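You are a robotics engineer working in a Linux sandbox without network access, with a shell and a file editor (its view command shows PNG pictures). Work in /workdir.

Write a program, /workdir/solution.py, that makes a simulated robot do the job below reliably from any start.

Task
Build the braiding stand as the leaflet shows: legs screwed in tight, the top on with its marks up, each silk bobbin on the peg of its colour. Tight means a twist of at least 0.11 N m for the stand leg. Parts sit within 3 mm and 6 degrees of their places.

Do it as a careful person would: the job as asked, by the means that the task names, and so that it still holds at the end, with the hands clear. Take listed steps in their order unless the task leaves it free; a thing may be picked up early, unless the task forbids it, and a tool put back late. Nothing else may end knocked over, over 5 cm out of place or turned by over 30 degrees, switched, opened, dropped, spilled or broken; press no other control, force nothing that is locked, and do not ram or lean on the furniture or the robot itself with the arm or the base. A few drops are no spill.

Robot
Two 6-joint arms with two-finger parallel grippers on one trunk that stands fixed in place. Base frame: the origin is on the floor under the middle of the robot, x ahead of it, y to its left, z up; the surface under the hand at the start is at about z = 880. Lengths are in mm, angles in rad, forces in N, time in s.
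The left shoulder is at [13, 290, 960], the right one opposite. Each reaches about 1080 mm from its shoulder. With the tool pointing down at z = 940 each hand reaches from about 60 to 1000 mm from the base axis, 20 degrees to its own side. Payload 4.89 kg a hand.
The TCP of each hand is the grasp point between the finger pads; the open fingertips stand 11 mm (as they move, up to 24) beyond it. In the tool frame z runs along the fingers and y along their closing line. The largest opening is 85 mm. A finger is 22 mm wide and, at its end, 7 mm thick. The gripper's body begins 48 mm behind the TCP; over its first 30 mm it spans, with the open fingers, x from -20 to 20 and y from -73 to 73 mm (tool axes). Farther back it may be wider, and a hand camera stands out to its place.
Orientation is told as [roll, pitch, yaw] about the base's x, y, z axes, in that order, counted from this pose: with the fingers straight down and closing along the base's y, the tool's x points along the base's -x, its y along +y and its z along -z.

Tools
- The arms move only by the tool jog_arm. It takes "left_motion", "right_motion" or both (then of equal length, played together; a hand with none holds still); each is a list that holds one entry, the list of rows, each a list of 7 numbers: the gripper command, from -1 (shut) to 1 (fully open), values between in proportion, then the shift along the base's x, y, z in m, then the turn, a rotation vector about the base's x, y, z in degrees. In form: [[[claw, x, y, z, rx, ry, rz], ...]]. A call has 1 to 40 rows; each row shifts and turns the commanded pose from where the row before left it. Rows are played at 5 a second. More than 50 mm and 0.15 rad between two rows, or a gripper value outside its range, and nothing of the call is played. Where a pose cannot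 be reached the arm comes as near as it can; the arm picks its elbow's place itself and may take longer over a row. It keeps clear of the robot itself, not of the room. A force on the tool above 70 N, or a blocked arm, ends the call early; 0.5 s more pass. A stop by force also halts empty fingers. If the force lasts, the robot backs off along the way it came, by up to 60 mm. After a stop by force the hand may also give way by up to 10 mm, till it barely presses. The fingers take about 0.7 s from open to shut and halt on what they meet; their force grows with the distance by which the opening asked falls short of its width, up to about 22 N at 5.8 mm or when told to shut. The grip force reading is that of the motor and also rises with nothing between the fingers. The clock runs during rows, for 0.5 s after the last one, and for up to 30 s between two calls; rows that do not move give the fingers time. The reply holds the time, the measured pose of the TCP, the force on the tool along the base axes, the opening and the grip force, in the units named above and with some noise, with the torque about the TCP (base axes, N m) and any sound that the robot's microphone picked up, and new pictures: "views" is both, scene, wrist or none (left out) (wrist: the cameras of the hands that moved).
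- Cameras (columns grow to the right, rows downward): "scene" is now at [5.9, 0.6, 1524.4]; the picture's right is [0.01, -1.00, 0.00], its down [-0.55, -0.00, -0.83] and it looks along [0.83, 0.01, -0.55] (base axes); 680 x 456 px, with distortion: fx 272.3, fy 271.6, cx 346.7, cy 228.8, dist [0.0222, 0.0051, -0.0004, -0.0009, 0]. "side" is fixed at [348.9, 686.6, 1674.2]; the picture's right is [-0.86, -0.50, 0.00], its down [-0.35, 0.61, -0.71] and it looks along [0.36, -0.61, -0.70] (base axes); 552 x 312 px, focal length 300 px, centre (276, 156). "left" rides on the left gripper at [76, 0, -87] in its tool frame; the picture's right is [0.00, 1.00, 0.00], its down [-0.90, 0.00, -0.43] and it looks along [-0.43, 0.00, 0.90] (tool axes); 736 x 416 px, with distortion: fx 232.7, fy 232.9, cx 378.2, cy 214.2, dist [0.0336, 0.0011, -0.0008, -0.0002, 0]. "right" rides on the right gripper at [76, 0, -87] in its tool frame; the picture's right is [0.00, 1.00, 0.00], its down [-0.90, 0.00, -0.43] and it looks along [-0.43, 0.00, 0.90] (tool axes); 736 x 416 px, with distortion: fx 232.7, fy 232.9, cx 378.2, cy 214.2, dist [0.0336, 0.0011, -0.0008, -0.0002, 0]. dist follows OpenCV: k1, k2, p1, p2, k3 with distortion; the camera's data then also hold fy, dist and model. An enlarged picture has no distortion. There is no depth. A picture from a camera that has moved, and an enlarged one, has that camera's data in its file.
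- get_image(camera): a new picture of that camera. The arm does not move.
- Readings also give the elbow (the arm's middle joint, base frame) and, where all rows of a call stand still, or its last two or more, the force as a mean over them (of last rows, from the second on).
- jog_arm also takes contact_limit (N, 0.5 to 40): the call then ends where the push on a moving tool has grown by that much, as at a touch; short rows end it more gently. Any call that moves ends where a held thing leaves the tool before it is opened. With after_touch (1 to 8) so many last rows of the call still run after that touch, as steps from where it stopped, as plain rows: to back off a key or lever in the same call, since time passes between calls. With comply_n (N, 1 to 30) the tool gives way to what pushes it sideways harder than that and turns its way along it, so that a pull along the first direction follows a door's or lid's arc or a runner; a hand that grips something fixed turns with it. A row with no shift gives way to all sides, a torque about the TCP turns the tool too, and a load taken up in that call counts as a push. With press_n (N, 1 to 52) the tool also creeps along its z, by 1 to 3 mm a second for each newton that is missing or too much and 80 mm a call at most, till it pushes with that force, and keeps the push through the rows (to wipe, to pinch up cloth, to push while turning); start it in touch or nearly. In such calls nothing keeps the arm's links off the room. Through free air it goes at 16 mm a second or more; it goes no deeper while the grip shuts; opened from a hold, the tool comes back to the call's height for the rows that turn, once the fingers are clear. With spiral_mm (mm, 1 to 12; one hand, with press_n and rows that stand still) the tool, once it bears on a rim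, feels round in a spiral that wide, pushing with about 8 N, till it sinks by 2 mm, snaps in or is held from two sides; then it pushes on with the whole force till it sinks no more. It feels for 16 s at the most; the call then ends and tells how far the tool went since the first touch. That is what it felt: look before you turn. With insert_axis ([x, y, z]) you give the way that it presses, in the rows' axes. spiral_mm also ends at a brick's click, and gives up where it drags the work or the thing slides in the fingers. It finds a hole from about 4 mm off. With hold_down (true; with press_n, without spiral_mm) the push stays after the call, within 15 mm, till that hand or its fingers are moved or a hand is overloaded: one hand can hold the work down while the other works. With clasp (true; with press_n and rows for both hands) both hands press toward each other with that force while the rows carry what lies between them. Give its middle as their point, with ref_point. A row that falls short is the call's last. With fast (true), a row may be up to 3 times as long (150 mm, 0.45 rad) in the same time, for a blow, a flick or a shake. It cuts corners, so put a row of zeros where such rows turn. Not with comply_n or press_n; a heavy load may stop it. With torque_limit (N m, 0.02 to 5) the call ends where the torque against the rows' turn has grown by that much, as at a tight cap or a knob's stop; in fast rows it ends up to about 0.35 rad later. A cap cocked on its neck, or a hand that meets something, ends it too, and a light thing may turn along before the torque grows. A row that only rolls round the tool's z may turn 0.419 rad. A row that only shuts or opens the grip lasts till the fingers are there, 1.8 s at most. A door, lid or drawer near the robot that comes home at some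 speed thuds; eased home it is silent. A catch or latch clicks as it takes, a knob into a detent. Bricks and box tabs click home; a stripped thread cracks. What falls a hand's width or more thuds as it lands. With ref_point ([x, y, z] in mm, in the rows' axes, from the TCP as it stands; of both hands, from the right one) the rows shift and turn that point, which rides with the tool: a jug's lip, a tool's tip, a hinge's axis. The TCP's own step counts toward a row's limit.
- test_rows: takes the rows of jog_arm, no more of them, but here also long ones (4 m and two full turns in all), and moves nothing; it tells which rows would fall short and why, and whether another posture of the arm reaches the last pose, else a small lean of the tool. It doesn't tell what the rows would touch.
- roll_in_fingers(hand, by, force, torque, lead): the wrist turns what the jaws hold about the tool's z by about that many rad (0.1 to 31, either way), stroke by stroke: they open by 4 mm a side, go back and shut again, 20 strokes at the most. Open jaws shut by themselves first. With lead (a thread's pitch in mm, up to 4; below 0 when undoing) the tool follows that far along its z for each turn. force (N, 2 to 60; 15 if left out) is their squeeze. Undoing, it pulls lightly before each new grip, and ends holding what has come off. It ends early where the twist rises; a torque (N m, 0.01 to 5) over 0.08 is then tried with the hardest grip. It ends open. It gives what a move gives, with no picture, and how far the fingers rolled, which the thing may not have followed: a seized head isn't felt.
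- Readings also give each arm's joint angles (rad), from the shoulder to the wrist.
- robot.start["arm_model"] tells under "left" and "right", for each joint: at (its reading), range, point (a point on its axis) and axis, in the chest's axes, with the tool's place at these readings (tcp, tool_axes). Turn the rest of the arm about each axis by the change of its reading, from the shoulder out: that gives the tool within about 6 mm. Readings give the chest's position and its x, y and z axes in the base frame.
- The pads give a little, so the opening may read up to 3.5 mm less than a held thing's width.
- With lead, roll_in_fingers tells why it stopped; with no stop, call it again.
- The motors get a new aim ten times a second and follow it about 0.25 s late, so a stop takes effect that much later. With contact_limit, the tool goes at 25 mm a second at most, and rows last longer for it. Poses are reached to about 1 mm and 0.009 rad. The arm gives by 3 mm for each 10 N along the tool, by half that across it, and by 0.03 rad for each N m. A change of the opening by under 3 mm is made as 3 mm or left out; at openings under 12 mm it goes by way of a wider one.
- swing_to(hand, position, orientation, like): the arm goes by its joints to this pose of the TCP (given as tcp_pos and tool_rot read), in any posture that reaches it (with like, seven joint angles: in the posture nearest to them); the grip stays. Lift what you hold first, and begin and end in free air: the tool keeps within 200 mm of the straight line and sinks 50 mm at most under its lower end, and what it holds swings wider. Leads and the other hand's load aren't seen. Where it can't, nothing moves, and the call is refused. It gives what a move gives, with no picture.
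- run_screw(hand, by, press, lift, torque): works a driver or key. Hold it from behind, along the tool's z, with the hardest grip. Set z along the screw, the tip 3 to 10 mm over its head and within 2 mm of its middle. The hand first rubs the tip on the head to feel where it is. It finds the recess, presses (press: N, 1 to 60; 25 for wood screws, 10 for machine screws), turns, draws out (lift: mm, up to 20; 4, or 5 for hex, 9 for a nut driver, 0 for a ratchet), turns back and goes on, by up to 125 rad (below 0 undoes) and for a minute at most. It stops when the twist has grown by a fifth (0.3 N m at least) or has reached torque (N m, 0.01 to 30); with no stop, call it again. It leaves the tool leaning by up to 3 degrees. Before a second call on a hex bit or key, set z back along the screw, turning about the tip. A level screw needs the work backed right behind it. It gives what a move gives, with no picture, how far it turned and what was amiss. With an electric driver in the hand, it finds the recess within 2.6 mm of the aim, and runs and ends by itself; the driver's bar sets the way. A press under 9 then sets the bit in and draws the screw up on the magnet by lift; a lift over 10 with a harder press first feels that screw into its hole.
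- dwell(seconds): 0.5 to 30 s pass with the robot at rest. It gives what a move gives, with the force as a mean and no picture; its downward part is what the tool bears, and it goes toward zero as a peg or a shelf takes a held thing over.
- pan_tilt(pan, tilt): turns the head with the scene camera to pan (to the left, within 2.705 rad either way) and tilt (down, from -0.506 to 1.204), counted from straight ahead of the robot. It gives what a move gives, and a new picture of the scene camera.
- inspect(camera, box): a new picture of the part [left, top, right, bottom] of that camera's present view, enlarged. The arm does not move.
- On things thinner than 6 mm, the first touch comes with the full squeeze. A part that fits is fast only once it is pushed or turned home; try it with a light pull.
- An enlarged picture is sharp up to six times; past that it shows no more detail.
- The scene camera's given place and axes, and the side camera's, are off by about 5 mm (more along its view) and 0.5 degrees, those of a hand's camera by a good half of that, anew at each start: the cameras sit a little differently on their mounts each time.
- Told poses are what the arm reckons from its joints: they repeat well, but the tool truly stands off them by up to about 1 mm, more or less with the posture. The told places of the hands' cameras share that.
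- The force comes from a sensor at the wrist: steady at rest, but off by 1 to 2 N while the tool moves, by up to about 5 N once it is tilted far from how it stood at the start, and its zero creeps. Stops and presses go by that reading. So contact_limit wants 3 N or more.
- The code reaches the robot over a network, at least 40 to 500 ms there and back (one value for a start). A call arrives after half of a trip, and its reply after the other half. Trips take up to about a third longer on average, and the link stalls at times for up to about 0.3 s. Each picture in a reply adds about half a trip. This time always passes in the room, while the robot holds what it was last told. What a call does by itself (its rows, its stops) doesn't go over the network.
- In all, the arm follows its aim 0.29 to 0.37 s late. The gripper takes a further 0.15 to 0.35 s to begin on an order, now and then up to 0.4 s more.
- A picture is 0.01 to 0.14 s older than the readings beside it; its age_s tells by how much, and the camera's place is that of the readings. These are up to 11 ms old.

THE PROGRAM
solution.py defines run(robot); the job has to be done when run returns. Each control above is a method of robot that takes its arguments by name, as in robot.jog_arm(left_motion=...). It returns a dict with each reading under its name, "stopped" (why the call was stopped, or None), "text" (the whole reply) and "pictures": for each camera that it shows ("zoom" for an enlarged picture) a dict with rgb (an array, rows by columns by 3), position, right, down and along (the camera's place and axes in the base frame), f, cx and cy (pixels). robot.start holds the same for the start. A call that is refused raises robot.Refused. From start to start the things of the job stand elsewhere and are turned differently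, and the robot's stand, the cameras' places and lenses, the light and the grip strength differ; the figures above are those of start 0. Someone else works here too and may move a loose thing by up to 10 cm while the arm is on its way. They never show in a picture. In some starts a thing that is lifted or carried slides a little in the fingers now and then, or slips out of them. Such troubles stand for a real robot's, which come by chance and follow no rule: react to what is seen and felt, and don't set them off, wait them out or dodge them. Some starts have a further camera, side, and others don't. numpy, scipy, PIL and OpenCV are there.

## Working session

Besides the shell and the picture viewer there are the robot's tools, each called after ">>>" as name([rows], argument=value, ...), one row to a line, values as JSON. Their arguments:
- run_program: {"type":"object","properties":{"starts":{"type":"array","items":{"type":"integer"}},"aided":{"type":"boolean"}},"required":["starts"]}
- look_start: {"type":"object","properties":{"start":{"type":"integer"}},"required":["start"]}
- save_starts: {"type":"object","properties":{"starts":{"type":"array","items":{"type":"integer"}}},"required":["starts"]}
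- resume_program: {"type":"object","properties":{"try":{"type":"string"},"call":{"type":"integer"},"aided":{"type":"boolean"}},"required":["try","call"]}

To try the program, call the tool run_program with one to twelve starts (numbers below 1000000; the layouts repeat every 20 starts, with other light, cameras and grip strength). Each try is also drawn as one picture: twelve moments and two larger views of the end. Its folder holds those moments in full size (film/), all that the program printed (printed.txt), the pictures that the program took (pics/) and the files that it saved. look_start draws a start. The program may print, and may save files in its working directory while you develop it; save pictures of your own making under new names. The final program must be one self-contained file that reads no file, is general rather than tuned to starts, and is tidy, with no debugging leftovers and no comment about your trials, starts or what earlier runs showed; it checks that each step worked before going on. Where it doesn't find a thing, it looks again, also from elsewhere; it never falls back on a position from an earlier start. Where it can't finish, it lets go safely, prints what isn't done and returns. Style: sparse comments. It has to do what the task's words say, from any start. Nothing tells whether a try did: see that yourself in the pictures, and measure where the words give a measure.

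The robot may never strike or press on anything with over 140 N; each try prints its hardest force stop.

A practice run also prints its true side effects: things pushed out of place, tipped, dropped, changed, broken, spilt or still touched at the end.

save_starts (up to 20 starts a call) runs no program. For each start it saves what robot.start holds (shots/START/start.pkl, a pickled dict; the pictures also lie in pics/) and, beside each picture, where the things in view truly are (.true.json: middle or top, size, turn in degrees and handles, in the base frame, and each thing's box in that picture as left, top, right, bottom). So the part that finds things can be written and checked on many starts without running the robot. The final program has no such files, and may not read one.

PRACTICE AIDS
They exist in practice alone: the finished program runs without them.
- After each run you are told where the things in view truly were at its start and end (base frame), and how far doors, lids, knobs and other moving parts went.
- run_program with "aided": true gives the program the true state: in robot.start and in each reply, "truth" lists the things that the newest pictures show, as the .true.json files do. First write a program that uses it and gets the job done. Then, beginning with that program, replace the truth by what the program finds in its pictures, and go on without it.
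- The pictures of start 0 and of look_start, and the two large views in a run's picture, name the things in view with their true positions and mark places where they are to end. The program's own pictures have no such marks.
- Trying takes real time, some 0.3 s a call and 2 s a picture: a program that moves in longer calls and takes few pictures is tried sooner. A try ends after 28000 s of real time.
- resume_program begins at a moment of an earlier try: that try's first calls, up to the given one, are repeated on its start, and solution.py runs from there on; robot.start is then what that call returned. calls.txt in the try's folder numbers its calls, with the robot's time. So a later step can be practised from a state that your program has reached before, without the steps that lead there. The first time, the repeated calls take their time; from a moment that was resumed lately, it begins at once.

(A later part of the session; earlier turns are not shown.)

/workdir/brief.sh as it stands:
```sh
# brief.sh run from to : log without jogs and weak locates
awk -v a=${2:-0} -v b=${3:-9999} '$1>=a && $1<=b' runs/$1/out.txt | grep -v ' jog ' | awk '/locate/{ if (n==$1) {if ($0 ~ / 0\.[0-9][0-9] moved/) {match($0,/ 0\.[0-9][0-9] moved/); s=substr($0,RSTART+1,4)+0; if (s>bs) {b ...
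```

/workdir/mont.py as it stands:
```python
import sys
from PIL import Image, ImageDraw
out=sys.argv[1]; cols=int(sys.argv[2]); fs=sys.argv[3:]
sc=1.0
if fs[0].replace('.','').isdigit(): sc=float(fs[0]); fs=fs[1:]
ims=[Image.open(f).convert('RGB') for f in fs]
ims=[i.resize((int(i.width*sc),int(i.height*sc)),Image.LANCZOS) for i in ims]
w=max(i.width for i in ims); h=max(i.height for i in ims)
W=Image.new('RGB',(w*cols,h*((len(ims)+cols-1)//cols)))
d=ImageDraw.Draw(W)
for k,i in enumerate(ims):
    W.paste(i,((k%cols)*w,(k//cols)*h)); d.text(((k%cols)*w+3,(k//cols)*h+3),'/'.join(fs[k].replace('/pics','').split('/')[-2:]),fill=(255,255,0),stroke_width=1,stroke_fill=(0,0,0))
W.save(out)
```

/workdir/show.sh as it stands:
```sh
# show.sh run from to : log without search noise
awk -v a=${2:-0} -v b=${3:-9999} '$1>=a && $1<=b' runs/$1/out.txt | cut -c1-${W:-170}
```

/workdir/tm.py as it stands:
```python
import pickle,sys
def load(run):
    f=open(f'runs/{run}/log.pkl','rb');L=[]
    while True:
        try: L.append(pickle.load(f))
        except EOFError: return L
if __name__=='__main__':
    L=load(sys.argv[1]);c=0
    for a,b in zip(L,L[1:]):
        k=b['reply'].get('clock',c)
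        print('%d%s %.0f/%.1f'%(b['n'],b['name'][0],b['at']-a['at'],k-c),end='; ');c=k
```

```bash
cd /workdir; cat replay.py; ls runs/013_start116/pics | grep png | sed -n '18,45p' | tr '\n' ' '; sh brief.sh 013_start123 28 110 | cut -c1-140 | grep -v 'locate base\|SIGHT_BASE' | head -90
```

```text
# replays a try with its own solution.py and stores every refit/seek with its views and the truth
import sys,os,glob,pickle,importlib.util,copy,numpy as np
from PIL import Image
from tm import load
class Done(BaseException): pass
class Replay:
    class Refused(Exception): pass
    def __init__(s,run):
        s.L=load(run);s.k=0;s.dir=f'/workdir/runs/{run}/pics/'
        s.files=sorted(glob.glob(s.dir+'*.png'));s.start=s.fill(s.L[0]['reply'])
    def fill(s,r):
        r=dict(r);P={}
        for name,p in r.get('pictures',{}).items():
            f=next(f for f in s.files if f.endswith('_'+name+'.png'));s.files.remove(f)
            P[name]=dict(p,rgb=np.array(Image.open(f).convert('RGB')),file=f)
        r['pictures']=P;return r
    def __getattr__(s,name):
        def call(**kw):
            s.k+=1
            if s.k>=len(s.L): raise Done()
            l=s.L[s.k];assert l['name']==name,(s.k,name,l['name'])
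            if 'refused' in l['reply']: raise s.Refused(l['reply']['refused'])
            return s.fill(l['reply'])
        return call
def module(run):
    sp=importlib.util.spec_from_file_location('old',f'/workdir/runs/{run}/solution.py');m=importlib.util.module_from_spec(sp);sp.loader.exec_module(m);return m
def tup(p): return None if p is None else (p.t.copy(),p.R.copy())
def main(run):
    m=module(run);cases=[];robot=Replay(run)
    init=m.View.__init__
    def vi(s,picture,mount): init(s,picture,mount);s.pic={k:v for k,v in picture.items() if k!='rgb'}
    m.View.__init__=vi
    def vw(v): return dict(pic=v.pic,eye=tup(v.eye),clear=np.packbits(v.clear>0.5))
    def hook(name):
        f=getattr(m.Job,name)
        def g(self,part,views,*a,**k):
            parts=[self.base,self.board,self.leaflet,*self.loose];h=self.holder(part)
            c=dict(run=run,n=m._S['n'],kind=name,caller=sys._getframe(1).f_code.co_name,index=parts.index(part),name=part.name,poses=[tup(p.pose) for p in parts],views=[vw(v) for v in views],truth=m._S['truth'],hand=tup(h.pose) if h else None)
            if c['caller']=='<genexpr>': c['caller']=sys._getframe(2).f_code.co_name
            r=f(self,part,views,*a,**k);c['result']=tup(part.pose) if r else None;cases.append(c);return r
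        setattr(m.Job,name,g)
    hook('refit');hook('seek')
    os.makedirs(f'/tmp/rp_{run}',exist_ok=True);os.chdir(f'/tmp/rp_{run}')
    try: m.run(robot)
    except Done: pass
    os.chdir('/workdir');os.makedirs('cases',exist_ok=True);pickle.dump(cases,open(f'cases/{run}.pkl','wb'));print(run,len(cases),robot.k,len(robot.L))
if __name__=='__main__':
    for r in sys.argv[1:]: main(r)
036_zoom.png 045_right.png 048_zoom.png 052_zoom.png 063_left.png 066_zoom.png 068_zoom.png 071_zoom.png 074_zoom.png 075_left.png 078_zoom.png 079_left.png 080_zoom.png 085_zoom.png 086_left.png 087_zoom.png 092_zoom.png 093_left.png 094_zoom.png 106_left.png 108_zoom.png 111_zoom.png 114_zoom.png 117_zoom.png 120_zoom.png 122_zoom.png 123_zoom.png 153_zoom.png  28 66.8 INJECTED DROP at row 6 of 11
 31 74.4 NOTE the leg slipped out of the fingers
 31 74.4 RETREAT
 33 78.1 FIND leg
 34 78.1 locate leg 0.85 moved 22.6 [631.6 94.1 914.8] tilt 78.4 yaw 119.8 ERR [ 3.6 1.1 -11.2] (tilt 73 yaw 72.0)
 34 78.1 CONFIRM leg
 39 92.9 locate leg 0.86 moved 12.2 [627.8 92.8 926.1] tilt 73.1 yaw 120.0 ERR [-0.2 -0.2 0.1] (tilt 73 yaw 72.0)
 39 92.9 found leg [627.8 92.8 926.1] tilt 73.1 yaw 120.0 ERR [-0.2 -0.2 0.1] (tilt 73 yaw 72.0)
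 39 92.9 found leg [627.8 92.8 926.1] tilt 73.1 yaw 120.0 ERR [-0.2 -0.2 0.1] (tilt 73 yaw 72.0)
 39 92.9 FIT_LEG [37. 37. 0.]
 39 92.9 TAKE leg
 39 92.9 PICK leg
 40 97.5 SIGHT left leg
 41 97.5 locate leg 0.85 moved 0.7 [627.5 93. 926.6] tilt 72.9 yaw 119.9 ERR [-0.5 -0. 0.6] (tilt 73 yaw 72.0)
 43 102.9 locate leg 0.60 moved 0.6 [628.1 93. 926.4] tilt 73.0 yaw 120.2 ERR [ 0.1 -0. 0.4] (tilt 73 yaw 72.0)
 44 105.5 picked left lean 38 grip [-70.68 0.06 120.11]
 45 107.2 SIGHT_LOAD left
 46 107.2 locate leg 0.41 moved 24.9 [628.6 91.4 987.8] tilt 75.5 yaw 123.7 ERR [ 0.6 -1.6 25.8] (tilt 73 yaw 73.0)
 47 107.2 locate leg 0.52 moved 20.0 [627.5 90. 982.7] tilt 76.7 yaw 123.7 ERR [-0.5 -3. 20.7] (tilt 73 yaw 73.0)
 47 107.2 grip [-88.7 -1.65 102.76] [ 0.63 -0. -0.78]
 47 107.2 SET_DOWN left base
 48 113.4 SIGHT_LOAD left
 49 113.4 locate leg 0.48 moved 12.7 [ 585.7 98.9 1046.1] tilt 0.6 yaw -150.1 ERR [16.7 5.9 14.1] (tilt 5 yaw -168.0)
 50 113.4 locate leg 0.54 moved 1.9 [ 588.5 100. 1033.8] tilt 0.4 yaw -150.1 ERR [19.5 7. 1.8] (tilt 5 yaw -168.0)
 50 113.4 grip [-87.58 -4.11 104.16] [ 0.62 0.01 -0.78]
 54 121.8 SIGHT_LOAD left
 55 121.8 locate leg 0.54 moved 3.0 [ 585.7 101.5 1034.2] tilt 0.0 yaw -149.5 ERR [15.7 6.5 2.2] (tilt 5 yaw -166.0)
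 56 121.8 locate leg 0.52 moved 2.4 [ 587.2 104.1 1034.2] tilt 0.0 yaw -149.5 ERR [17.2 9.1 2.2] (tilt 5 yaw -166.0)
 56 121.8 NOTE the leg is not seen in the fingers
 56 121.8 RETREAT
 57 125.7 FIT_LEG [37. 37. 0.]
 57 125.7 SET_DOWN left base
 58 127.2 SIGHT_LOAD left
 59 127.2 locate leg 0.43 moved 1.0 [ 588.8 102.9 1034.8] tilt 0.0 yaw -150.1 ERR [18.8 7.9 1.8] (tilt 5 yaw -167.0)
 60 127.2 locate leg 0.53 moved 2.0 [ 587.7 103.8 1035.5] tilt 0.0 yaw -150.1 ERR [17.7 8.8 2.5] (tilt 5 yaw -167.0)
 60 127.2 grip [-87.01 -1.69 104.9 ] [ 0.61 0. -0.79]
 64 135.4 SIGHT_LOAD left
 65 135.4 locate leg 0.44 moved 1.5 [ 589.8 103.8 1034.9] tilt 0.0 yaw -150.1 ERR [17.8 9.8 0.9] (tilt 4 yaw -167.0)
 66 135.4 locate leg 0.55 moved 51.8 [ 628.4 126. 1062.5] tilt 17.7 yaw -150.2 ERR [56.4 32. 28.5] (tilt 4 yaw -167.0)
 66 135.4 grip [-122.71 0.17 39.18] [ 0.82 -0.01 -0.57]
 68 140.1 SIGHT_LOAD left
 69 140.1 locate leg 0.45 moved 13.6 [ 593.6 113.4 1038.3] tilt 3.8 yaw -134.6 ERR [55.6 61.4 11.3] (tilt 21 yaw -153.0)
 70 140.1 locate leg 0.66 moved 17.0 [ 599.1 111.3 1043.1] tilt 4.1 yaw -134.5 ERR [61.1 59.3 16.1] (tilt 21 yaw -153.0)
 70 140.1 grip [-127.13 -2.68 34.74] [ 0.83 0.01 -0.56]
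 74 149.0 SIGHT_LOAD left
 75 149.0 locate leg 0.42 moved 5.1 [ 591.2 106.2 1034.6] tilt 0.0 yaw -134.7 ERR [57.2 56.2 4.6] (tilt 22 yaw -152.0)
 76 149.0 locate leg 0.60 moved 17.8 [ 593.9 103.6 1018.3] tilt 0.0 yaw -134.7 ERR [ 59.9 53.6 -11.7] (tilt 22 yaw -152.0)
 76 149.0 grip [-148.59 -8.2 41.2 ] [ 0.84 0.02 -0.54]
 78 153.0 SIGHT_LOAD left
 79 153.0 locate leg 0.54 moved 29.5 [ 592.6 101. 1006.4] tilt 0.0 yaw -134.5 ERR [ 64.6 52. -46.6] (tilt 23 yaw -152.0)
 80 153.0 locate leg 0.62 moved 5.9 [ 593.3 103.8 1037.7] tilt 1.4 yaw -134.5 ERR [ 65.3 54.8 -15.3] (tilt 23 yaw -152.0)
 80 153.0 grip [-150.72 -11.85 33.56] [ 0.86 0.03 -0.51]
 81 153.0 FIND base
 84 161.6 found base [552.3 64.4 917.2] tilt 0.0 yaw 0.2
 85 166.9 SIGHT_LOAD left
 86 166.9 locate leg 0.44 moved 6.0 [ 587.6 107.3 1037.6] tilt 0.0 yaw -149.9 ERR [ 74.6 40.3 -17.4] (tilt 26 yaw -167.0)
 87 166.9 locate leg 0.61 moved 7.9 [ 588.4 107.2 1041.8] tilt 0.0 yaw -150.0 ERR [ 75.4 40.2 -13.2] (tilt 26 yaw -167.0)
 87 166.9 grip [-146.57 -5.69 29.17] [ 0.86 0.02 -0.51]
 88 166.9 FIND base
 91 175.3 found base [552.2 64.3 917.4] tilt 0.0 yaw 0.2
 92 180.8 SIGHT_LOAD left
 93 180.8 locate leg 0.50 moved 24.1 [ 589.9 105.6 1058.7] tilt 0.0 yaw -149.8 ERR [77.9 44.6 10.7] (tilt 28 yaw -166.0)
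 94 180.8 locate leg 0.63 moved 16.6 [ 589.6 103.7 1051.3] tilt 0.0 yaw -149.8 ERR [77.6 42.7 3.3] (tilt 28 yaw -166.0)
 94 180.8 grip [-132.57 -3.7 20.43] [ 0.86 0.01 -0.51]
 95 180.8 FIND base
 98 189.2 found base [552.2 64.4 917.4] tilt 0.0 yaw 0.2
 99 194.5 SIGHT_LOAD left
 100 194.5 locate leg 0.57 moved 6.0 [ 589.3 101.2 1030.1] tilt 0.0 yaw -149.6 ERR [77.3 42.2 -1.9] (tilt 27 yaw -166.0)
 101 194.5 locate leg 0.68 moved 0.4 [ 589.3 101.6 1035.7] tilt 0.0 yaw -149.7 ERR [77.3 42.6 3.7] (tilt 27 yaw -166.0)
 101 194.5 grip [-132.83 -3.84 20.24] [ 0.86 0.02 -0.51]
 102 194.5 FIND base
 105 202.8 found base [552.4 64.5 917.3] tilt 0.0 yaw 0.2
 105 202.8 NOTE the leg does not go into its place
 105 202.8 RETREAT
 105 202.8 FIT_LEG [37. 37. 0.]
 105 202.8 SET_DOWN left base
 106 208.2 SIGHT_LOAD left
 107 208.2 locate leg 0.49 moved 7.4 [ 588.6 103. 1042.7] tilt 0.0 yaw -149.8 ERR [77.6 45. 10.7] (tilt 28 yaw -166.0)
 108 208.2 locate leg 0.69 moved 6.2 [ 588.2 101.4 1041.4] tilt 0.0 yaw -149.8 ERR [77.2 43.4 9.4] (tilt 28 yaw -166.0)
 108 208.2 grip [-127.57 -3.82 17.01] [ 0.86 0.02 -0.51]
 109 208.2 FIND base
```

```bash
cd /workdir; P=runs/013_start116/pics; ls runs/013_start123/pics | grep png | sed -n '16,32p' | tr '\n' ' '; python3 mont.py v/m.png 3 0.8 $P/068_zoom.png $P/071_zoom.png $P/074_zoom.png $P/075_left.png $P/078_zoom.png $P/079_left.png
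```

```text
029_zoom.png 032_zoom.png 035_zoom.png 043_right.png 046_zoom.png 050_zoom.png 052_zoom.png 055_zoom.png 059_zoom.png 060_left.png 063_zoom.png 064_left.png 065_zoom.png 070_zoom.png 071_left.png 075_zoom.png 076_left.png 
```

View /workdir/v/m.png

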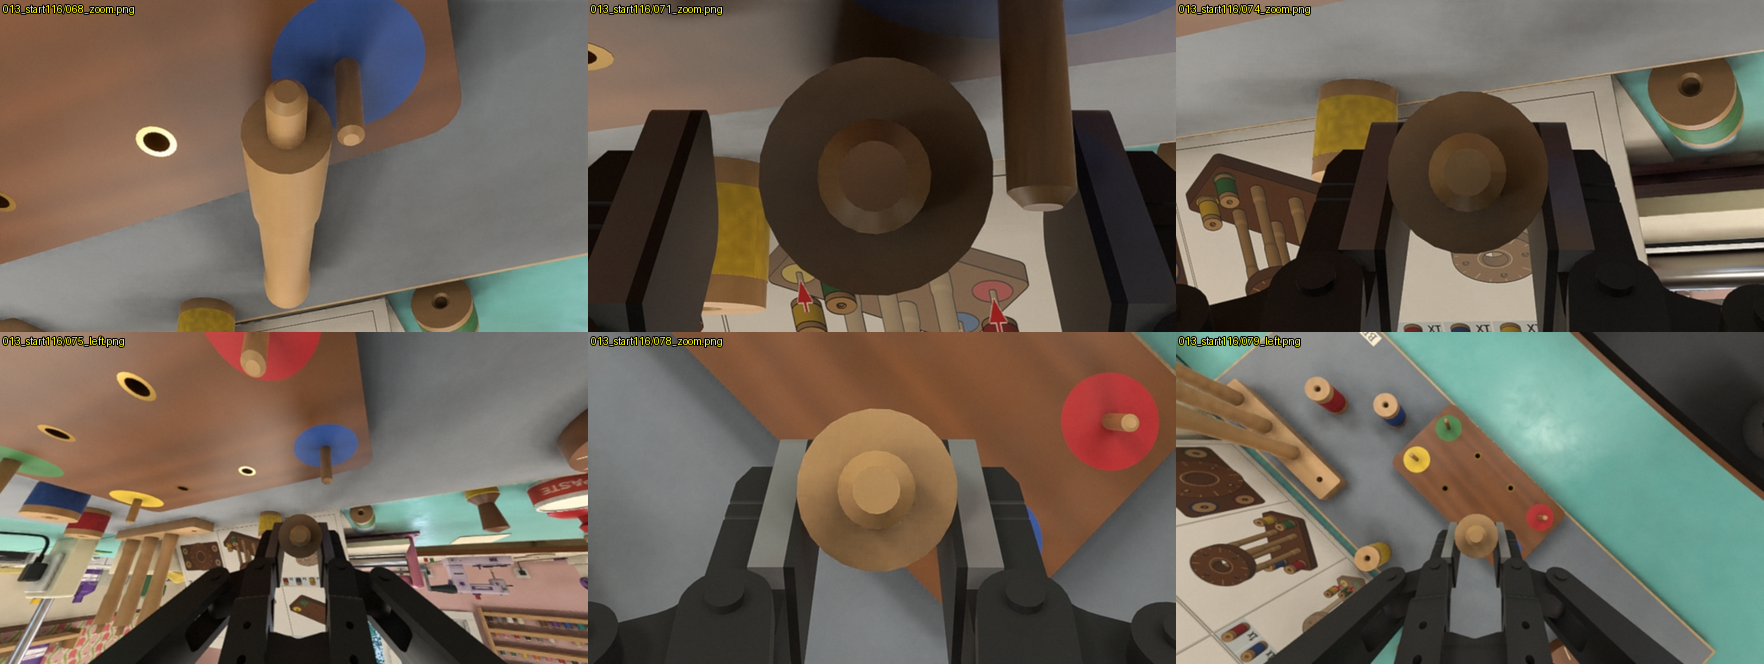

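```bash
cd /workdir; grep -n 'NOTE\|INJECT\|SHOVE\|shove' runs/013_start118/out.txt | cut -c1-200 | head -8; sh show.sh 013_start118 186 202 | cut -c1-175 | grep -v 'locate' | head -50
```

```text
376: 157  363.2 INJECTED DROP at row 4 of 9
379: 160  369.5 NOTE the top slipped out of the fingers
435: 185  405.7 INJECTED DROP at row 14 of 35
438: 188  414.3 NOTE the yellow bobbin slipped out of the fingers
455: 191  417.5 NOTE no free way for the left hand
472: 193  419.6 NOTE no free way for the left hand
489: 195  421.6 NOTE no free way for the left hand
506: 197  423.6 NOTE no free way for the left hand
 186  411.0     jog l 18 [ 706.7  -74.1 1048.6] q-0.26 F [ 0.1  0.4 -0.6] Tz 0.0 w 50.4  ['heard: thud']
 187  412.7     jog l 2 [ 706.6  -74.  1048.8] q-0.26 F [ 0.8  0.4 -1.1] Tz 0.0 w 0.0  
 188  414.3 NOTE the yellow bobbin slipped out of the fingers
 188  414.3   RETREAT
 189  416.0     jog l 2 [ 706.6  -74.  1048.8] q-0.26 F [ 1.   0.5 -1. ] Tz 0.01 w 44.0  
 190  417.5     jog l 4 [ 705.9  -73.7 1085.7] q-0.26 F [ 0.7 -0.1 -0.1] Tz 0.01 w 44.0  ['left hand out of reach, approached as far as the arm can: row 4 (row 4: joint 3
 190  417.5   FIND yellow bobbin
 191  417.5   CONFIRM yellow bobbin
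 191  417.5 NOTE no free way for the left hand
 191  417.5   RETREAT
 192  419.6     jog l 4 [ 704.7  -72.4 1089.3] q-0.26 F [ 0.5  0.1 -0.7] Tz 0.0 w 44.0  ['left hand out of reach, approached as far as the arm can: row 1 (row 1: joint 3 
 192  419.6 FIT yellow bobbin
 192  419.6   FIND yellow bobbin
 193  419.6   CONFIRM yellow bobbin
 193  419.6 NOTE no free way for the left hand
 193  419.6   RETREAT
 194  421.6     jog l 4 [ 704.1  -72.1 1094.2] q-0.26 F [ 0.8  0.4 -1.4] Tz 0.01 w 44.0  ['left hand out of reach, approached as far as the arm can: row 1 (row 1: joint 3
 194  421.6 FIT yellow bobbin
 194  421.6   FIND yellow bobbin
 195  421.6   CONFIRM yellow bobbin
 195  421.6 NOTE no free way for the left hand
 195  421.6   RETREAT
 196  423.6     jog l 4 [ 702.8  -71.2 1097.7] q-0.26 F [ 0.8  0.4 -0.3] Tz 0.01 w 44.0  ['left hand out of reach, approached as far as the arm can: row 1 (row 1: joint 3
 196  423.6 FIT yellow bobbin
 196  423.6   FIND yellow bobbin
 197  423.6   CONFIRM yellow bobbin
 197  423.6 NOTE no free way for the left hand
 197  423.6   RETREAT
 198  425.7     jog l 4 [ 702.   -70.6 1101.9] q-0.26 F [ 0.9 -0.1 -1. ] Tz 0.0 w 44.0  ['left hand out of reach, approached as far as the arm can: row 1 (row 1: joint 3 
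 198  425.7 FIT yellow bobbin
 198  425.7   FIND yellow bobbin
 199  425.7   CONFIRM yellow bobbin
 199  425.7 NOTE no free way for the left hand
 199  425.7   RETREAT
 200  427.8     jog l 4 [ 700.9  -70.  1106.4] q-0.26 F [ 0.6  0.4 -0.5] Tz 0.01 w 44.0  ['left hand out of reach, approached as far as the arm can: row 1 (row 1: joint 3
 200  427.8 FIT yellow bobbin
 200  427.8   FIND yellow bobbin
 201  427.8   CONFIRM yellow bobbin
 201  427.8 NOTE no free way for the left hand
 201  427.8   PUT_AWAY
 201  427.8 NOTE no free way for the left hand
 201  427.8   RETREAT
 202  430.4     jog l 4 [ 700.5  -69.1 1110.7] q-0.26 F [ 0.1  0.2 -1.4] Tz 0.0 w 44.0  ['left hand out of reach, approached as far as the arm can: row 1 (row 1: joint 3 
 202  430.4   PUT_AWAY
 202  430.4 NOTE no free way for the left hand
 202  430.4 FIT blue bobbin
 202  430.4   TAKE blue bobbin
 202  430.4   PICK blue bobbin
 202  430.4 NOTE no free way for the left hand
 202  430.4   RETREAT
```

```bash
cd /workdir; grep 'NOTE\|INJECT\|SHOVE\|shove' runs/013_start115/out.txt | cut -c1-200; N=$(grep -m1 'fell short' runs/013_start115/out.txt | awk '{print $1}'); sh show.sh 013_start115 $((N-22)) $((N+28)) | cut -c1-175 | grep -v 'locate.* 0\.[0-6]' | head -110
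```

```text
 157  408.0 INJECTED DROP at row 6 of 13
 160  415.9 NOTE the top slipped out of the fingers
 186  462.9 INJECTED DROP at row 15 of 20
 189  473.1 NOTE the red bobbin slipped out of the fingers
 198  491.8 FORCED SHOVE
 198  491.8    shove ('red bobbin', array([354.85, 254.08, 896.2 ]), 'left', array([386.09, 271.98, 914.2 ]), array([ 0.,  0., -1.]), array([-43.38, -24.86,   0.  ]))
 198  491.8    shove ('red bobbin', array([354.85, 254.08, 896.2 ]), 'left', array([386.09, 271.98, 914.2 ]), array([ 0.,  0., -1.]), array([-43.38, -24.86,   0.  ]))
 207  520.5 NOTE the left hand fell short: None
 214  535.9 NOTE the left hand fell short: None
 216  538.9 NOTE the left hand fell short: None
 217  540.7 FORCED SHOVE
 217  540.7    shove ('red bobbin', array([310.96, 230.41, 896.74]), 'left', array([279.93, 212.15, 914.73]), array([ 0.,  0., -1.]), array([43.09, 25.36,  0.  ]))
 217  540.7    shove ('red bobbin', array([310.96, 230.41, 896.74]), 'left', array([279.93, 212.15, 914.73]), array([ 0.,  0., -1.]), array([43.09, 25.36,  0.  ]))
 233  575.2 NOTE something is in the way of the fingers at the red bobbin
 238  583.5 NOTE something is in the way of the fingers at the red bobbin
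 243  591.9 NOTE something is in the way of the fingers at the red bobbin
 271  642.4 INJECTED DROP at row 11 of 14
 274  651.2 NOTE the green bobbin slipped out of the fingers
 185  462.9    grip [ 0.39  0.89 12.82] [-0.37  0.01 -0.93]
 185  462.9   SET_DOWN right base
 186  462.9 INJECTED DROP at row 15 of 20
 187  469.1     jog r 19 [ 492.1  119.1 1002. ] q1.36 F [-1.   0.1  1.2] Tz 0.06 w 50.4  ['heard: thud']
 188  471.3     jog r 2 [ 491.7  119.  1002.1] q1.36 F [-1.   0.3  1.1] Tz 0.05 w 0.0  
 189  473.1 NOTE the red bobbin slipped out of the fingers
 189  473.1   RETREAT
 190  475.1     jog r 2 [ 491.7  119.  1002.1] q1.36 F [-1.1  0.5  1.2] Tz 0.04 w 43.9  
 191  476.9     jog r 4 [ 491.1  118.8 1051.3] q1.36 F [-0.6  0.7  0.8] Tz 0.03 w 43.9  
 191  476.9   FIND red bobbin
 193  483.0     jog r 17 [ 330.3 -518.8 1200.2] q-0.83 F [0.7 0.7 0.5] Tz 0.04 w 43.9  
 194  483.0       locate red bobbin 0.90 moved 0.7 [353.6 251.5 898.7] tilt 90.2 yaw -67.7 ERR [-1.4 -2.5  1.7] (tilt 90 yaw 30.0)
 194  483.0       locate red bobbin 0.91 moved 22.9 [353.9 251.8 898.2] tilt 90.1 yaw -69.3 ERR [-1.1 -2.2  1.2] (tilt 90 yaw 30.0)
 194  483.0   CONFIRM red bobbin
 195  487.5     jog l 10 [ 355.9  247.7 1072.5] q-1.18 F [-0.6  0.8 -0.4] Tz 0.0 w 72.0  
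 197  491.8     jog l 14 [ 400.7  271.6 1064.3] q-2.85 F [-1.5  0.   0.2] Tz -0.01 w 72.0  
 198  491.8    found red bobbin [354.9 254.1 896.2] tilt 89.9 yaw 117.2 ERR [-0.1  0.1 -0.8] (tilt 90 yaw 30.0)
 198  491.8    found red bobbin [354.9 254.1 896.2] tilt 89.9 yaw 117.2 ERR [-0.1  0.1 -0.8] (tilt 90 yaw 30.0)
 198  491.8 FIT red bobbin
 198  491.8 FORCED SHOVE
 198  491.8    shove ('red bobbin', array([354.85, 254.08, 896.2 ]), 'left', array([386.09, 271.98, 914.2 ]), array([ 0.,  0., -1.]), array([-43.38, -24.86,   0.  ]))
 198  491.8   MAKE_ROOM red bobbin
 198  491.8    shove ('red bobbin', array([354.85, 254.08, 896.2 ]), 'left', array([386.09, 271.98, 914.2 ]), array([ 0.,  0., -1.]), array([-43.38, -24.86,   0.  ]))
 199  502.5     jog l 39 [389.8 271.6 962.3] q2.14 F [0.4 0.4 0.1] Tz -0.01 w 0.0  
 200  503.9     jog l 2 [389.8 271.6 962.4] q2.14 F [0.5 0.4 0.3] Tz -0.01 w 0.0  
 201  507.4     jog l 13 [389.5 271.7 912.2] q2.14 F [0.6 0.7 0.1] Tz -0.01 w 0.0  
 202  511.4     jog l 15 [338.3 243.1 912.1] q2.24 F [0.4 0.5 0.2] Tz -0.02 w 0.0  
 203  512.6     jog l 1 [342.6 245.6 912.4] q2.23 F [0.5 0.7 0.1] Tz 0.0 w 0.0  
 204  514.3     jog l 4 [342.3 245.5 962.2] q2.23 F [ 0.2  0.6 -0.4] Tz -0.02 w 0.0  
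 205  516.3     jog l 2 [342.2 245.5 962.5] q2.23 F [ 0.2  0.3 -0.7] Tz -0.02 w 44.5  
 205  516.3   FIND red bobbin
 206  516.3       locate red bobbin 0.77 moved 3.5 [311.4 229.8 897. ] tilt 90.0 yaw -58.9 ERR [-0.6 -0.2 -0. ] (tilt 90 yaw 30.0)
 206  516.3       locate red bobbin 0.78 moved 3.7 [311.4 229.9 896.7] tilt 90.2 yaw -60.3 ERR [-0.6 -0.1 -0.3] (tilt 90 yaw 30.0)
 206  516.3       locate red bobbin 0.77 moved 22.3 [311.4 229.9 896.8] tilt 90.0 yaw -44.1 ERR [-0.6 -0.1 -0.2] (tilt 90 yaw 30.0)
 206  516.3       locate red bobbin 0.77 moved 3.2 [311.3 229.9 896.7] tilt 90.2 yaw 18.8 ERR [-0.7 -0.1 -0.3] (tilt 90 yaw 30.0)
 206  516.3       locate red bobbin 0.72 moved 25.5 [300.  239.3 881.8] tilt 72.3 yaw 18.0 ERR [-12.    9.3 -15.2] (tilt 90 yaw 30.0)
 206  516.3   CONFIRM red bobbin
 207  520.5     jog l 7 [ 222.4  266.6 1034.6] q2.27 F [ 0.1  0.5 -0.5] Tz -0.03 w 44.5  ["left hand out of reach, approached as far as the arm can: row 7 (row 7: the arm
 207  520.5 NOTE the left hand fell short: None
 207  520.5   RETREAT
 208  522.2     jog l 4 [ 221.8  266.2 1084.7] q2.25 F [ 0.   1.  -0.5] Tz -0.05 w 44.5  
 208  522.2 FIT red bobbin
 208  522.2   FIND red bobbin
 209  522.2       locate red bobbin 0.84 moved 6.1 [311.1 231.5 898.3] tilt 87.4 yaw 120.6 ERR [-0.9  1.5  1.3] (tilt 90 yaw 30.0)
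 209  522.2       locate red bobbin 0.75 moved 16.5 [311.1 231.6 898.2] tilt 87.2 yaw 137.3 ERR [-0.9  1.6  1.2] (tilt 90 yaw 30.0)
 209  522.2   CONFIRM red bobbin
 210  526.8     jog l 12 [ 313.   180.2 1063.9] q2.27 F [1.7 0.3 1.3] Tz 0.11 w 44.5  
 212  530.7     jog l 12 [ 222.8  193.7 1041.8] q1.42 F [1.5 0.9 1.2] Tz 0.0 w 44.5  
 213  530.7    found red bobbin [311.  230.4 896.7] tilt 89.8 yaw 86.6 ERR [-1.   0.4 -0.3] (tilt 90 yaw 30.0)
 213  530.7    found red bobbin [311.  230.4 896.7] tilt 89.8 yaw 86.6 ERR [-1.   0.4 -0.3] (tilt 90 yaw 30.0)
 213  530.7   TAKE red bobbin
 213  530.7   PICK red bobbin
 214  535.9     jog l 16 [294.5 231.6 969. ] q1.28 F [-1.8  0.7 -1.1] Tz 0.11 w 54.3  ["left hand out of reach, approached as far as the arm can: row 15 (row 15: the arm 
 214  535.9 NOTE the left hand fell short: None
 214  535.9   RETREAT
 215  537.6     jog l 4 [ 293.7  231.8 1019. ] q1.28 F [-1.2  0.4 -1.5] Tz 0.04 w 54.3  
 215  537.6 FIT red bobbin
 215  537.6   TAKE red bobbin
 215  537.6   PICK red bobbin
 216  538.9     jog l 3 [ 293.8  231.7 1018.8] q1.27 F [-1.2  0.3 -1.6] Tz 0.06 w 54.3  ["left hand out of reach, approached as far as the arm can: row 1 (row 1: the arm 
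 216  538.9 NOTE the left hand fell short: None
 216  538.9   RETREAT
 217  540.7     jog l 4 [ 294.3  232.1 1068.4] q1.28 F [-1.5  0.7 -1. ] Tz 0.05 w 54.3  
 217  540.7 FIT red bobbin
 217  540.7 FORCED SHOVE
 217  540.7    shove ('red bobbin', array([310.96, 230.41, 896.74]), 'left', array([279.93, 212.15, 914.73]), array([ 0.,  0., -1.]), array([43.09, 25.36,  0.  ]))
 217  540.7   MAKE_ROOM red bobbin
 217  540.7    shove ('red bobbin', array([310.96, 230.41, 896.74]), 'left', array([279.93, 212.15, 914.73]), array([ 0.,  0., -1.]), array([43.09, 25.36,  0.  ]))
 218  543.6     jog l 6 [280.7 211.7 965.2] q2.40 F [0.1 0.6 1. ] Tz -0.02 w 0.0  
 219  545.0     jog l 2 [280.6 211.5 965.3] q2.40 F [0.1 0.6 0.9] Tz -0.01 w 0.0  
 220  548.6     jog l 13 [280.7 212.  914.4] q2.40 F [0.1 0.5 0.8] Tz 0.0 w 0.0  
 221  552.5     jog l 15 [330.2 242.2 914.3] q2.26 F [0.4 0.8 0. ] Tz -0.01 w 0.0  
 222  553.7     jog l 1 [325.5 239.5 914.5] q2.27 F [0.3 1.1 0.1] Tz -0.02 w 0.0  
 223  555.5     jog l 4 [325.3 239.5 965.2] q2.27 F [ 0.6  0.1 -0.5] Tz -0.02 w 0.0  
 224  557.4     jog l 2 [325.3 239.5 965.1] q2.27 F [ 0.8  0.  -0.6] Tz -0.01 w 43.9  
 224  557.4   FIND red bobbin
 225  557.4       locate red bobbin 0.79 moved 3.7 [355.8 254.8 896.9] tilt 90.0 yaw -60.3 ERR [-0.2 -0.2 -0.1] (tilt 90 yaw 30.0)
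 225  557.4       locate red bobbin 0.79 moved 3.8 [355.8 254.9 896.7] tilt 90.1 yaw -61.1 ERR [-0.2 -0.1 -0.3] (tilt 90 yaw 30.0)
 225  557.4       locate red bobbin 0.79 moved 19.4 [355.8 254.8 896.8] tilt 90.0 yaw -60.3 ERR [-0.2 -0.2 -0.2] (tilt 90 yaw 30.0)
 225  557.4       locate red bobbin 0.79 moved 19.4 [355.8 254.9 896.7] tilt 90.0 yaw 113.7 ERR [-0.2 -0.1 -0.3] (tilt 90 yaw 30.0)
 225  557.4   CONFIRM red bobbin
 226  560.5     jog l 4 [ 318.2  348.1 1037.1] q1.17 F [-1.   0.5 -1. ] Tz 0.03 w 43.9  
 228  564.8     jog l 14 [ 310.2  234.5 1064. ] q0.83 F [1.  1.4 0.6] Tz -0.07 w 43.9  
 229  564.8    found red bobbin [355.9 255.3 896.8] tilt 90.0 yaw -97.1 ERR [-0.1  0.3 -0.2] (tilt 90 yaw 30.0)
 229  564.8    found red bobbin [355.9 255.3 896.8] tilt 90.0 yaw -97.1 ERR [-0.1  0.3 -0.2] (tilt 90 yaw 30.0)
 229  564.8   TAKE red bobbin
 229  564.8   PICK red bobbin
 230  570.3     jog l 16 [351.4 263.2 955.7] q1.35 F [-2.2  0.7 -1. ] Tz 0.15 w 54.0  
 230  570.3   SIGHT left red bobbin
 232  573.6     jog l 12 [351.  262.3 919.3] q1.38 F [-1.7  0.5 -0.6] Tz 0.13 w 54.0  ["left hand out of reach, approached as far as the arm can: row 9 (row 9: the arm wo
 233  575.2     jog l 3 [350.9 263.5 957.9] q1.38 F [-1.6  0.7 -1.4] Tz 0.09 w 54.0  
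 233  575.2 NOTE something is in the way of the fingers at the red bobbin
 233  575.2   RETREAT
 234  576.9     jog l 4 [ 350.5  263.5 1007.4] q1.38 F [-1.5  0.7 -1.6] Tz 0.08 w 54.0  
 234  576.9 FIT red bobbin
 234  576.9   TAKE red bobbin
 234  576.9   PICK red bobbin
 235  578.4     jog l 2 [351.2 263.8 957. ] q1.37 F [-2.   0.8 -0.6] Tz 0.15 w 54.0  
 235  578.4   SIGHT left red bobbin
```

```bash
cd /workdir; python3 - <<'EOF'
from tm import load
import glob,re,numpy as np,os
for d in sorted(glob.glob('runs/01[0-3]_start*')):
    L=load(d[5:])
    for e in L:
        t=e['reply'].get('text','')
        for l in t.split('\n'):
            if 'out of reach' in l:
                h=l.split()[0];r=e['reply']
                print(d[5:],e['n'],l[52:230],np.round(r[h+'_joint angles'],2),np.round(r[h+'_elbow']))
EOF
python3 -c "
import pickle
s=pickle.load(open('/workdir/shots/0/start.pkl','rb'))
print(s['arm_model']['left'])"
```

```text
012_start109 292  can: row 1 (row 1: the arm would meet the other arm; short by 3.0 mm and 0.0 rad) [ 1.18  0.39  0.    1.8   1.88  2.52 -1.21] [ 115.  268. 1353.]
013_start115 207  can: row 7 (row 7: the arm can't take that pose from this posture; short by 5.0 mm and 0.017 rad) [-0.51 -1.44  0.    2.44  1.27  1.24  2.27] [-304.  208. 1015.]
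013_start115 214  can: row 15 (row 15: the arm would meet the robot's body; short by 8.0 mm and 0.14 rad) [-0.61 -1.32  0.    2.68  1.44  0.88  1.28] [-274.  180. 1065.]
013_start115 216  can: row 1 (row 1: the arm would meet the robot's body; short by 21.0 mm and 0.105 rad) [-0.61 -1.26  0.    2.55  1.36  0.88  1.27] [-269.  183. 1088.]
013_start115 232  can: row 9 (row 9: the arm would meet the robot's body; short by 3.0 mm and 0.0 rad) [-0.66 -0.8   0.    2.77  1.83  0.79  1.38] [-175.  227. 1257.]
013_start115 237  can: row 10 (row 10: the arm would meet the robot's body; short by 4.0 mm and 0.0 rad) [-0.66 -0.79  0.    2.76  1.84  0.8   1.38] [-174.  230. 1260.]
013_start115 239  can: row 2 (row 2: the arm would meet the robot's body; short by 3.0 mm and 0.0 rad) [-0.67 -0.9   0.    2.62  1.58  0.8   1.37] [-195.  207. 1225.]
013_start118 190  can: row 4 (row 4: joint 3 at its end (1 is at the shoulder); short by 13.0 mm and 0.0 rad) [ 0.5   1.08  0.    0.02  1.01  1.61 -0.26] [ 387.  235. 1159.]
013_start118 192  can: row 1 (row 1: joint 3 at its end (1 is at the shoulder); short by 8.0 mm and 0.0 rad) [ 0.5   1.08  0.    0.02  1.01  1.61 -0.26] [ 386.  235. 1161.]
013_start118 194  can: row 1 (row 1: joint 3 at its end (1 is at the shoulder); short by 8.0 mm and 0.0 rad) [ 0.49  1.06  0.    0.04  1.02  1.6  -0.26] [ 384.  237. 1166.]
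013_start118 196  can: row 1 (row 1: joint 3 at its end (1 is at the shoulder); short by 8.0 mm and 0.0 rad) [ 0.49  1.06  0.    0.03  1.01  1.6  -0.26] [ 384.  238. 1167.]
013_start118 198  can: row 1 (row 1: joint 3 at its end (1 is at the shoulder); short by 8.0 mm and 0.0 rad) [ 0.5   1.04  0.    0.07  1.03  1.6  -0.26] [ 379.  239. 1175.]
013_start118 200  can: row 1 (row 1: joint 3 at its end (1 is at the shoulder); short by 9.0 mm and 0.0 rad) [ 0.5   1.05  0.    0.03  1.01  1.6  -0.26] [ 381.  239. 1172.]
013_start118 202  can: row 1 (row 1: joint 3 at its end (1 is at the shoulder); short by 9.0 mm and 0.0 rad) [ 0.49  1.05  0.    0.02  1.    1.6  -0.26] [ 381.  239. 1171.]
{'at': [0.34941, -0.03264, 0.0, 1.39207, 1.35926, 1.57219, 0.35238], 'range': [[-2.96706, 2.96706], [-1.65806, 1.95477], [0.0, 0.0], [0.03491, 2.86234], [-1.15192, 4.76475], [-2.96706, 2.96706], [-3.05433, 3.05433]], 'point': [[60.0, 420.0, 0.0], [12.8, 290.3, 0.0], [12.8, 290.3, 0.0], [44.6, 418.2, 424.8], [404.7, 286.9, 507.0], [361.2, 167.6, 507.0], [455.2, 133.5, 407.0]], 'axis': [[0.0, 0.0, -1.0], [0.3424, 0.9396, 0.0], [0.0, 0.0, 0.0], [0.3424, 0.9396, 0.0], [-0.3424, -0.9396, 0.0], [0.9396, -0.3424, -0.0001], [-0.0003, -0.0013, 1.0]], 'slides': [False, False, False, False, False, False, False], 'tcp': [455.2, 133.7, 264.9], 'tool_axes': [[-1.0, -0.0029, -0.0003], [-0.0029, 1.0, 0.0013], [0.0003, 0.0013, -1.0]]}
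```

```bash
cd /workdir; grep 'NOTE\|INJECT\|SHOVE\|shove' runs/013_start113/out.txt | cut -c1-200; N=$(grep -m1 'in the way' runs/013_start113/out.txt | awk '{print $1}'); sh show.sh 013_start113 $((N-14)) $((N+28)) | cut -c1-215 | grep -v 'locate.* 0\.[0-6]' | head -90
```

```text
 159  383.9 INJECTED DROP at row 1 of 6
 162  390.1 NOTE the top slipped out of the fingers
 205  468.6 INJECTED DROP at row 14 of 29
 208  478.1 NOTE the blue bobbin slipped out of the fingers
 223  505.1 INJECTED DROP at row 15 of 19
 226  513.8 NOTE the blue bobbin slipped out of the fingers
 235  530.6 FORCED SHOVE
 235  530.6    shove ('blue bobbin', array([662.43, 233.21, 908.98]), 'left', array([697.88, 239.45, 926.99]), array([ 0.,  0., -1.]), array([-49.24,  -8.67,   0.  ]))
 235  530.6    shove ('blue bobbin', array([662.43, 233.21, 908.98]), 'left', array([697.88, 239.45, 926.99]), array([ 0.,  0., -1.]), array([-49.24,  -8.67,   0.  ]))
 251  566.7 NOTE something is in the way of the fingers at the blue bobbin
 256  575.2 NOTE something is in the way of the fingers at the blue bobbin
 261  583.5 NOTE something is in the way of the fingers at the blue bobbin
 266  591.6 NOTE something is in the way of the fingers at the blue bobbin
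 267  593.2 FORCED SHOVE
 267  593.2    shove ('blue bobbin', array([712.73, 297.08, 910.08]), 'left', array([682.3 , 316.33, 928.06]), array([ 0.,  0., -1.]), array([ 42.26, -26.73,   0.  ]))
 267  593.2    shove ('blue bobbin', array([712.73, 297.08, 910.08]), 'left', array([682.3 , 316.33, 928.06]), array([ 0.,  0., -1.]), array([ 42.26, -26.73,   0.  ]))
 237  538.4     jog l 2 [698.4 238.3 977.5] q1.81 F [ 0.7 -0.3  1.5] Tz 0.01 w 0.0  
 238  541.8     jog l 13 [698.5 238.7 927.1] q1.81 F [0.8 0.  0.9] Tz 0.02 w 0.0  
 239  545.6     jog l 15 [641.5 228.2 927.3] q1.84 F [ 1.3 -0.1  1.3] Tz -0.01 w 0.0  
 240  546.6     jog l 1 [646.3 228.7 926.7] q1.84 F [ 1.1 -0.4  1.3] Tz 0.0 w 0.0  
 241  548.2     jog l 4 [646.4 228.6 977.6] q1.84 F [ 0.9 -0.6  0.6] Tz -0.01 w 0.0  
 242  550.0     jog l 2 [646.4 228.6 977.8] q1.84 F [ 1.  -0.6  0.5] Tz -0.02 w 44.4  
 242  550.0   FIND blue bobbin
 243  550.0   CONFIRM blue bobbin
 244  552.7     jog l 4 [ 689.3  352.8 1070.5] q1.80 F [0.6 0.3 0.5] Tz -0.02 w 44.4  
 246  557.2     jog l 17 [ 660.2  295.2 1074.2] q-0.02 F [0.5 0.1 0.1] Tz -0.03 w 44.4  
 247  557.2    found blue bobbin [712.8 296.1 909. ] tilt 90.2 yaw -87.7 ERR [-0.2  1.1  0. ] (tilt 90 yaw -32.0)
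 247  557.2    found blue bobbin [712.8 296.1 909. ] tilt 90.2 yaw -87.7 ERR [-0.2  1.1  0. ] (tilt 90 yaw -32.0)
 247  557.2   TAKE blue bobbin
 247  557.2   PICK blue bobbin
 248  561.8     jog l 14 [719.5 305.6 965.2] q0.47 F [-1.3  0.7  0.9] Tz 0.21 w 54.3  
 248  561.8   SIGHT left blue bobbin
 249  561.8       locate blue bobbin 0.94 moved 1.1 [712.9 296.8 909.9] tilt 89.7 yaw 33.1 ERR [-0.1  1.8  0.9] (tilt 90 yaw -32.0)
 250  565.3     jog l 12 [718.  305.6 923.7] q0.47 F [-0.8  1.3  1.1] Tz 0.2 w 54.3 stopped in row 12 (left hand): the force on the tool changed by as much as was asked; 
 251  566.7     jog l 3 [719.  306.7 967. ] q0.48 F [-0.2  1.   0.6] Tz 0.11 w 54.3  
 251  566.7 NOTE something is in the way of the fingers at the blue bobbin
 251  566.7   RETREAT
 252  568.3     jog l 4 [ 718.9  306.6 1017.3] q0.48 F [-1.3  1.   0.2] Tz 0.21 w 54.3  
 252  568.3 FIT blue bobbin
 252  568.3   TAKE blue bobbin
 252  568.3   PICK blue bobbin
 253  570.0     jog l 3 [719.4 306.7 966.5] q0.48 F [-0.5  0.8  0.7] Tz 0.15 w 54.3  
 253  570.0   SIGHT left blue bobbin
 255  573.7     jog l 13 [717.7 305.3 923.7] q0.48 F [-1.5  0.4  2.7] Tz 0.15 w 54.3 stopped in row 13 (left hand): the force on the tool changed by as much as was asked;
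 256  575.2     jog l 3 [718.7 306.5 966.2] q0.48 F [-0.9  0.6  0.1] Tz 0.15 w 54.3  
 256  575.2 NOTE something is in the way of the fingers at the blue bobbin
 256  575.2   RETREAT
 257  576.8     jog l 4 [ 718.9  306.2 1016.1] q0.48 F [-1.6  0.4  0.7] Tz 0.2 w 54.3  
 257  576.8 FIT blue bobbin
 257  576.8   TAKE blue bobbin
 257  576.8   PICK blue bobbin
 258  578.4     jog l 3 [718.9 306.  966.7] q0.48 F [-1.1  1.   1.7] Tz 0.23 w 54.3  
 258  578.4   SIGHT left blue bobbin
 260  582.1     jog l 13 [718.1 305.8 923.5] q0.48 F [-1.5  0.3  2.5] Tz 0.15 w 54.3 stopped in row 13 (left hand): the force on the tool changed by as much as was asked;
 261  583.5     jog l 3 [717.8 306.  966.3] q0.48 F [-0.7  0.7  0.6] Tz 0.13 w 54.3  
 261  583.5 NOTE something is in the way of the fingers at the blue bobbin
 261  583.5   RETREAT
 262  585.1     jog l 4 [ 718.1  306.1 1016.6] q0.48 F [-0.1  0.9  0.2] Tz 0.09 w 54.3  
 262  585.1 FIT blue bobbin
 262  585.1   TAKE blue bobbin
 262  585.1   PICK blue bobbin
 263  586.7     jog l 3 [718.1 306.  966.3] q0.48 F [-0.5  1.2  1.1] Tz 0.18 w 54.3  
 263  586.7   SIGHT left blue bobbin
 265  590.2     jog l 13 [718.1 305.9 924.8] q0.48 F [-0.9  0.8  1.4] Tz 0.16 w 54.3 stopped in row 12 (left hand): the force on the tool changed by as much as was asked;
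 266  591.6     jog l 3 [718.6 307.1 967. ] q0.48 F [-1.   1.   0.4] Tz 0.19 w 54.3  
 266  591.6 NOTE something is in the way of the fingers at the blue bobbin
 266  591.6   RETREAT
 267  593.2     jog l 4 [ 718.9  306.7 1017.3] q0.49 F [-0.9  0.8  0.1] Tz 0.16 w 54.3  
 267  593.2 FIT blue bobbin
 267  593.2 FORCED SHOVE
 267  593.2    shove ('blue bobbin', array([712.73, 297.08, 910.08]), 'left', array([682.3 , 316.33, 928.06]), array([ 0.,  0., -1.]), array([ 42.26, -26.73,   0.  ]))
 267  593.2   MAKE_ROOM blue bobbin
 267  593.2    shove ('blue bobbin', array([712.73, 297.08, 910.08]), 'left', array([682.3 , 316.33, 928.06]), array([ 0.,  0., -1.]), array([ 42.26, -26.73,   0.  ]))
 268  599.9     jog l 27 [683.8 317.3 979.1] q-2.19 F [1.2 0.  1.9] Tz 0.01 w 0.0  
 269  601.1     jog l 2 [683.9 317.3 979. ] q-2.18 F [ 1.4 -0.2  1.6] Tz 0.0 w 0.0  
 270  604.5     jog l 13 [684.1 317.2 928.9] q-2.18 F [0.6 0.2 1.6] Tz 0.0 w 0.0  
 271  608.4     jog l 15 [733.2 285.9 928.4] q-2.13 F [ 0.8 -0.1  1.2] Tz 0.01 w 0.0  
 272  609.4     jog l 1 [729.  288.4 928.7] q-2.14 F [ 1.1 -0.5  1.3] Tz 0.01 w 0.0  
 273  611.0     jog l 4 [729.1 288.5 978.9] q-2.14 F [ 0.7 -0.1  0.6] Tz -0.01 w 0.0  
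 274  612.8     jog l 2 [729.1 288.5 978.9] q-2.14 F [0.6 0.1 0.5] Tz -0.01 w 44.0  
 274  612.8   FIND blue bobbin
 275  612.8       locate blue bobbin 0.89 moved 2.6 [755.8 269.7 908.7] tilt 90.0 yaw -122.0 ERR [-0.2  0.7 -0.3] (tilt 90 yaw -32.0)
 275  612.8       locate blue bobbin 0.76 moved 17.1 [756.  267.2 904.3] tilt 90.0 yaw 44.5 ERR [ 0.  -1.8 -4.7] (tilt 90 yaw -32.0)
 275  612.8   CONFIRM blue bobbin
 276  616.1     jog l 7 [ 663.   231.3 1049.3] q-2.62 F [1.8 0.1 0.6] Tz 0.01 w 44.0  
 278  620.6     jog l 17 [ 687.2  336.4 1051.1] q-0.98 F [-1.5 -0.4 -1.2] Tz 0.11 w 44.0  
 279  620.6    found blue bobbin [755.7 269.8 909. ] tilt 90.0 yaw -65.1 ERR [-0.3  0.8  0. ] (tilt 90 yaw -32.0)
 279  620.6    found blue bobbin [755.7 269.8 909. ] tilt 90.0 yaw -65.1 ERR [-0.3  0.8  0. ] (tilt 90 yaw -32.0)
 279  620.6   TAKE blue bobbin
 279  620.6   PICK blue bobbin
```

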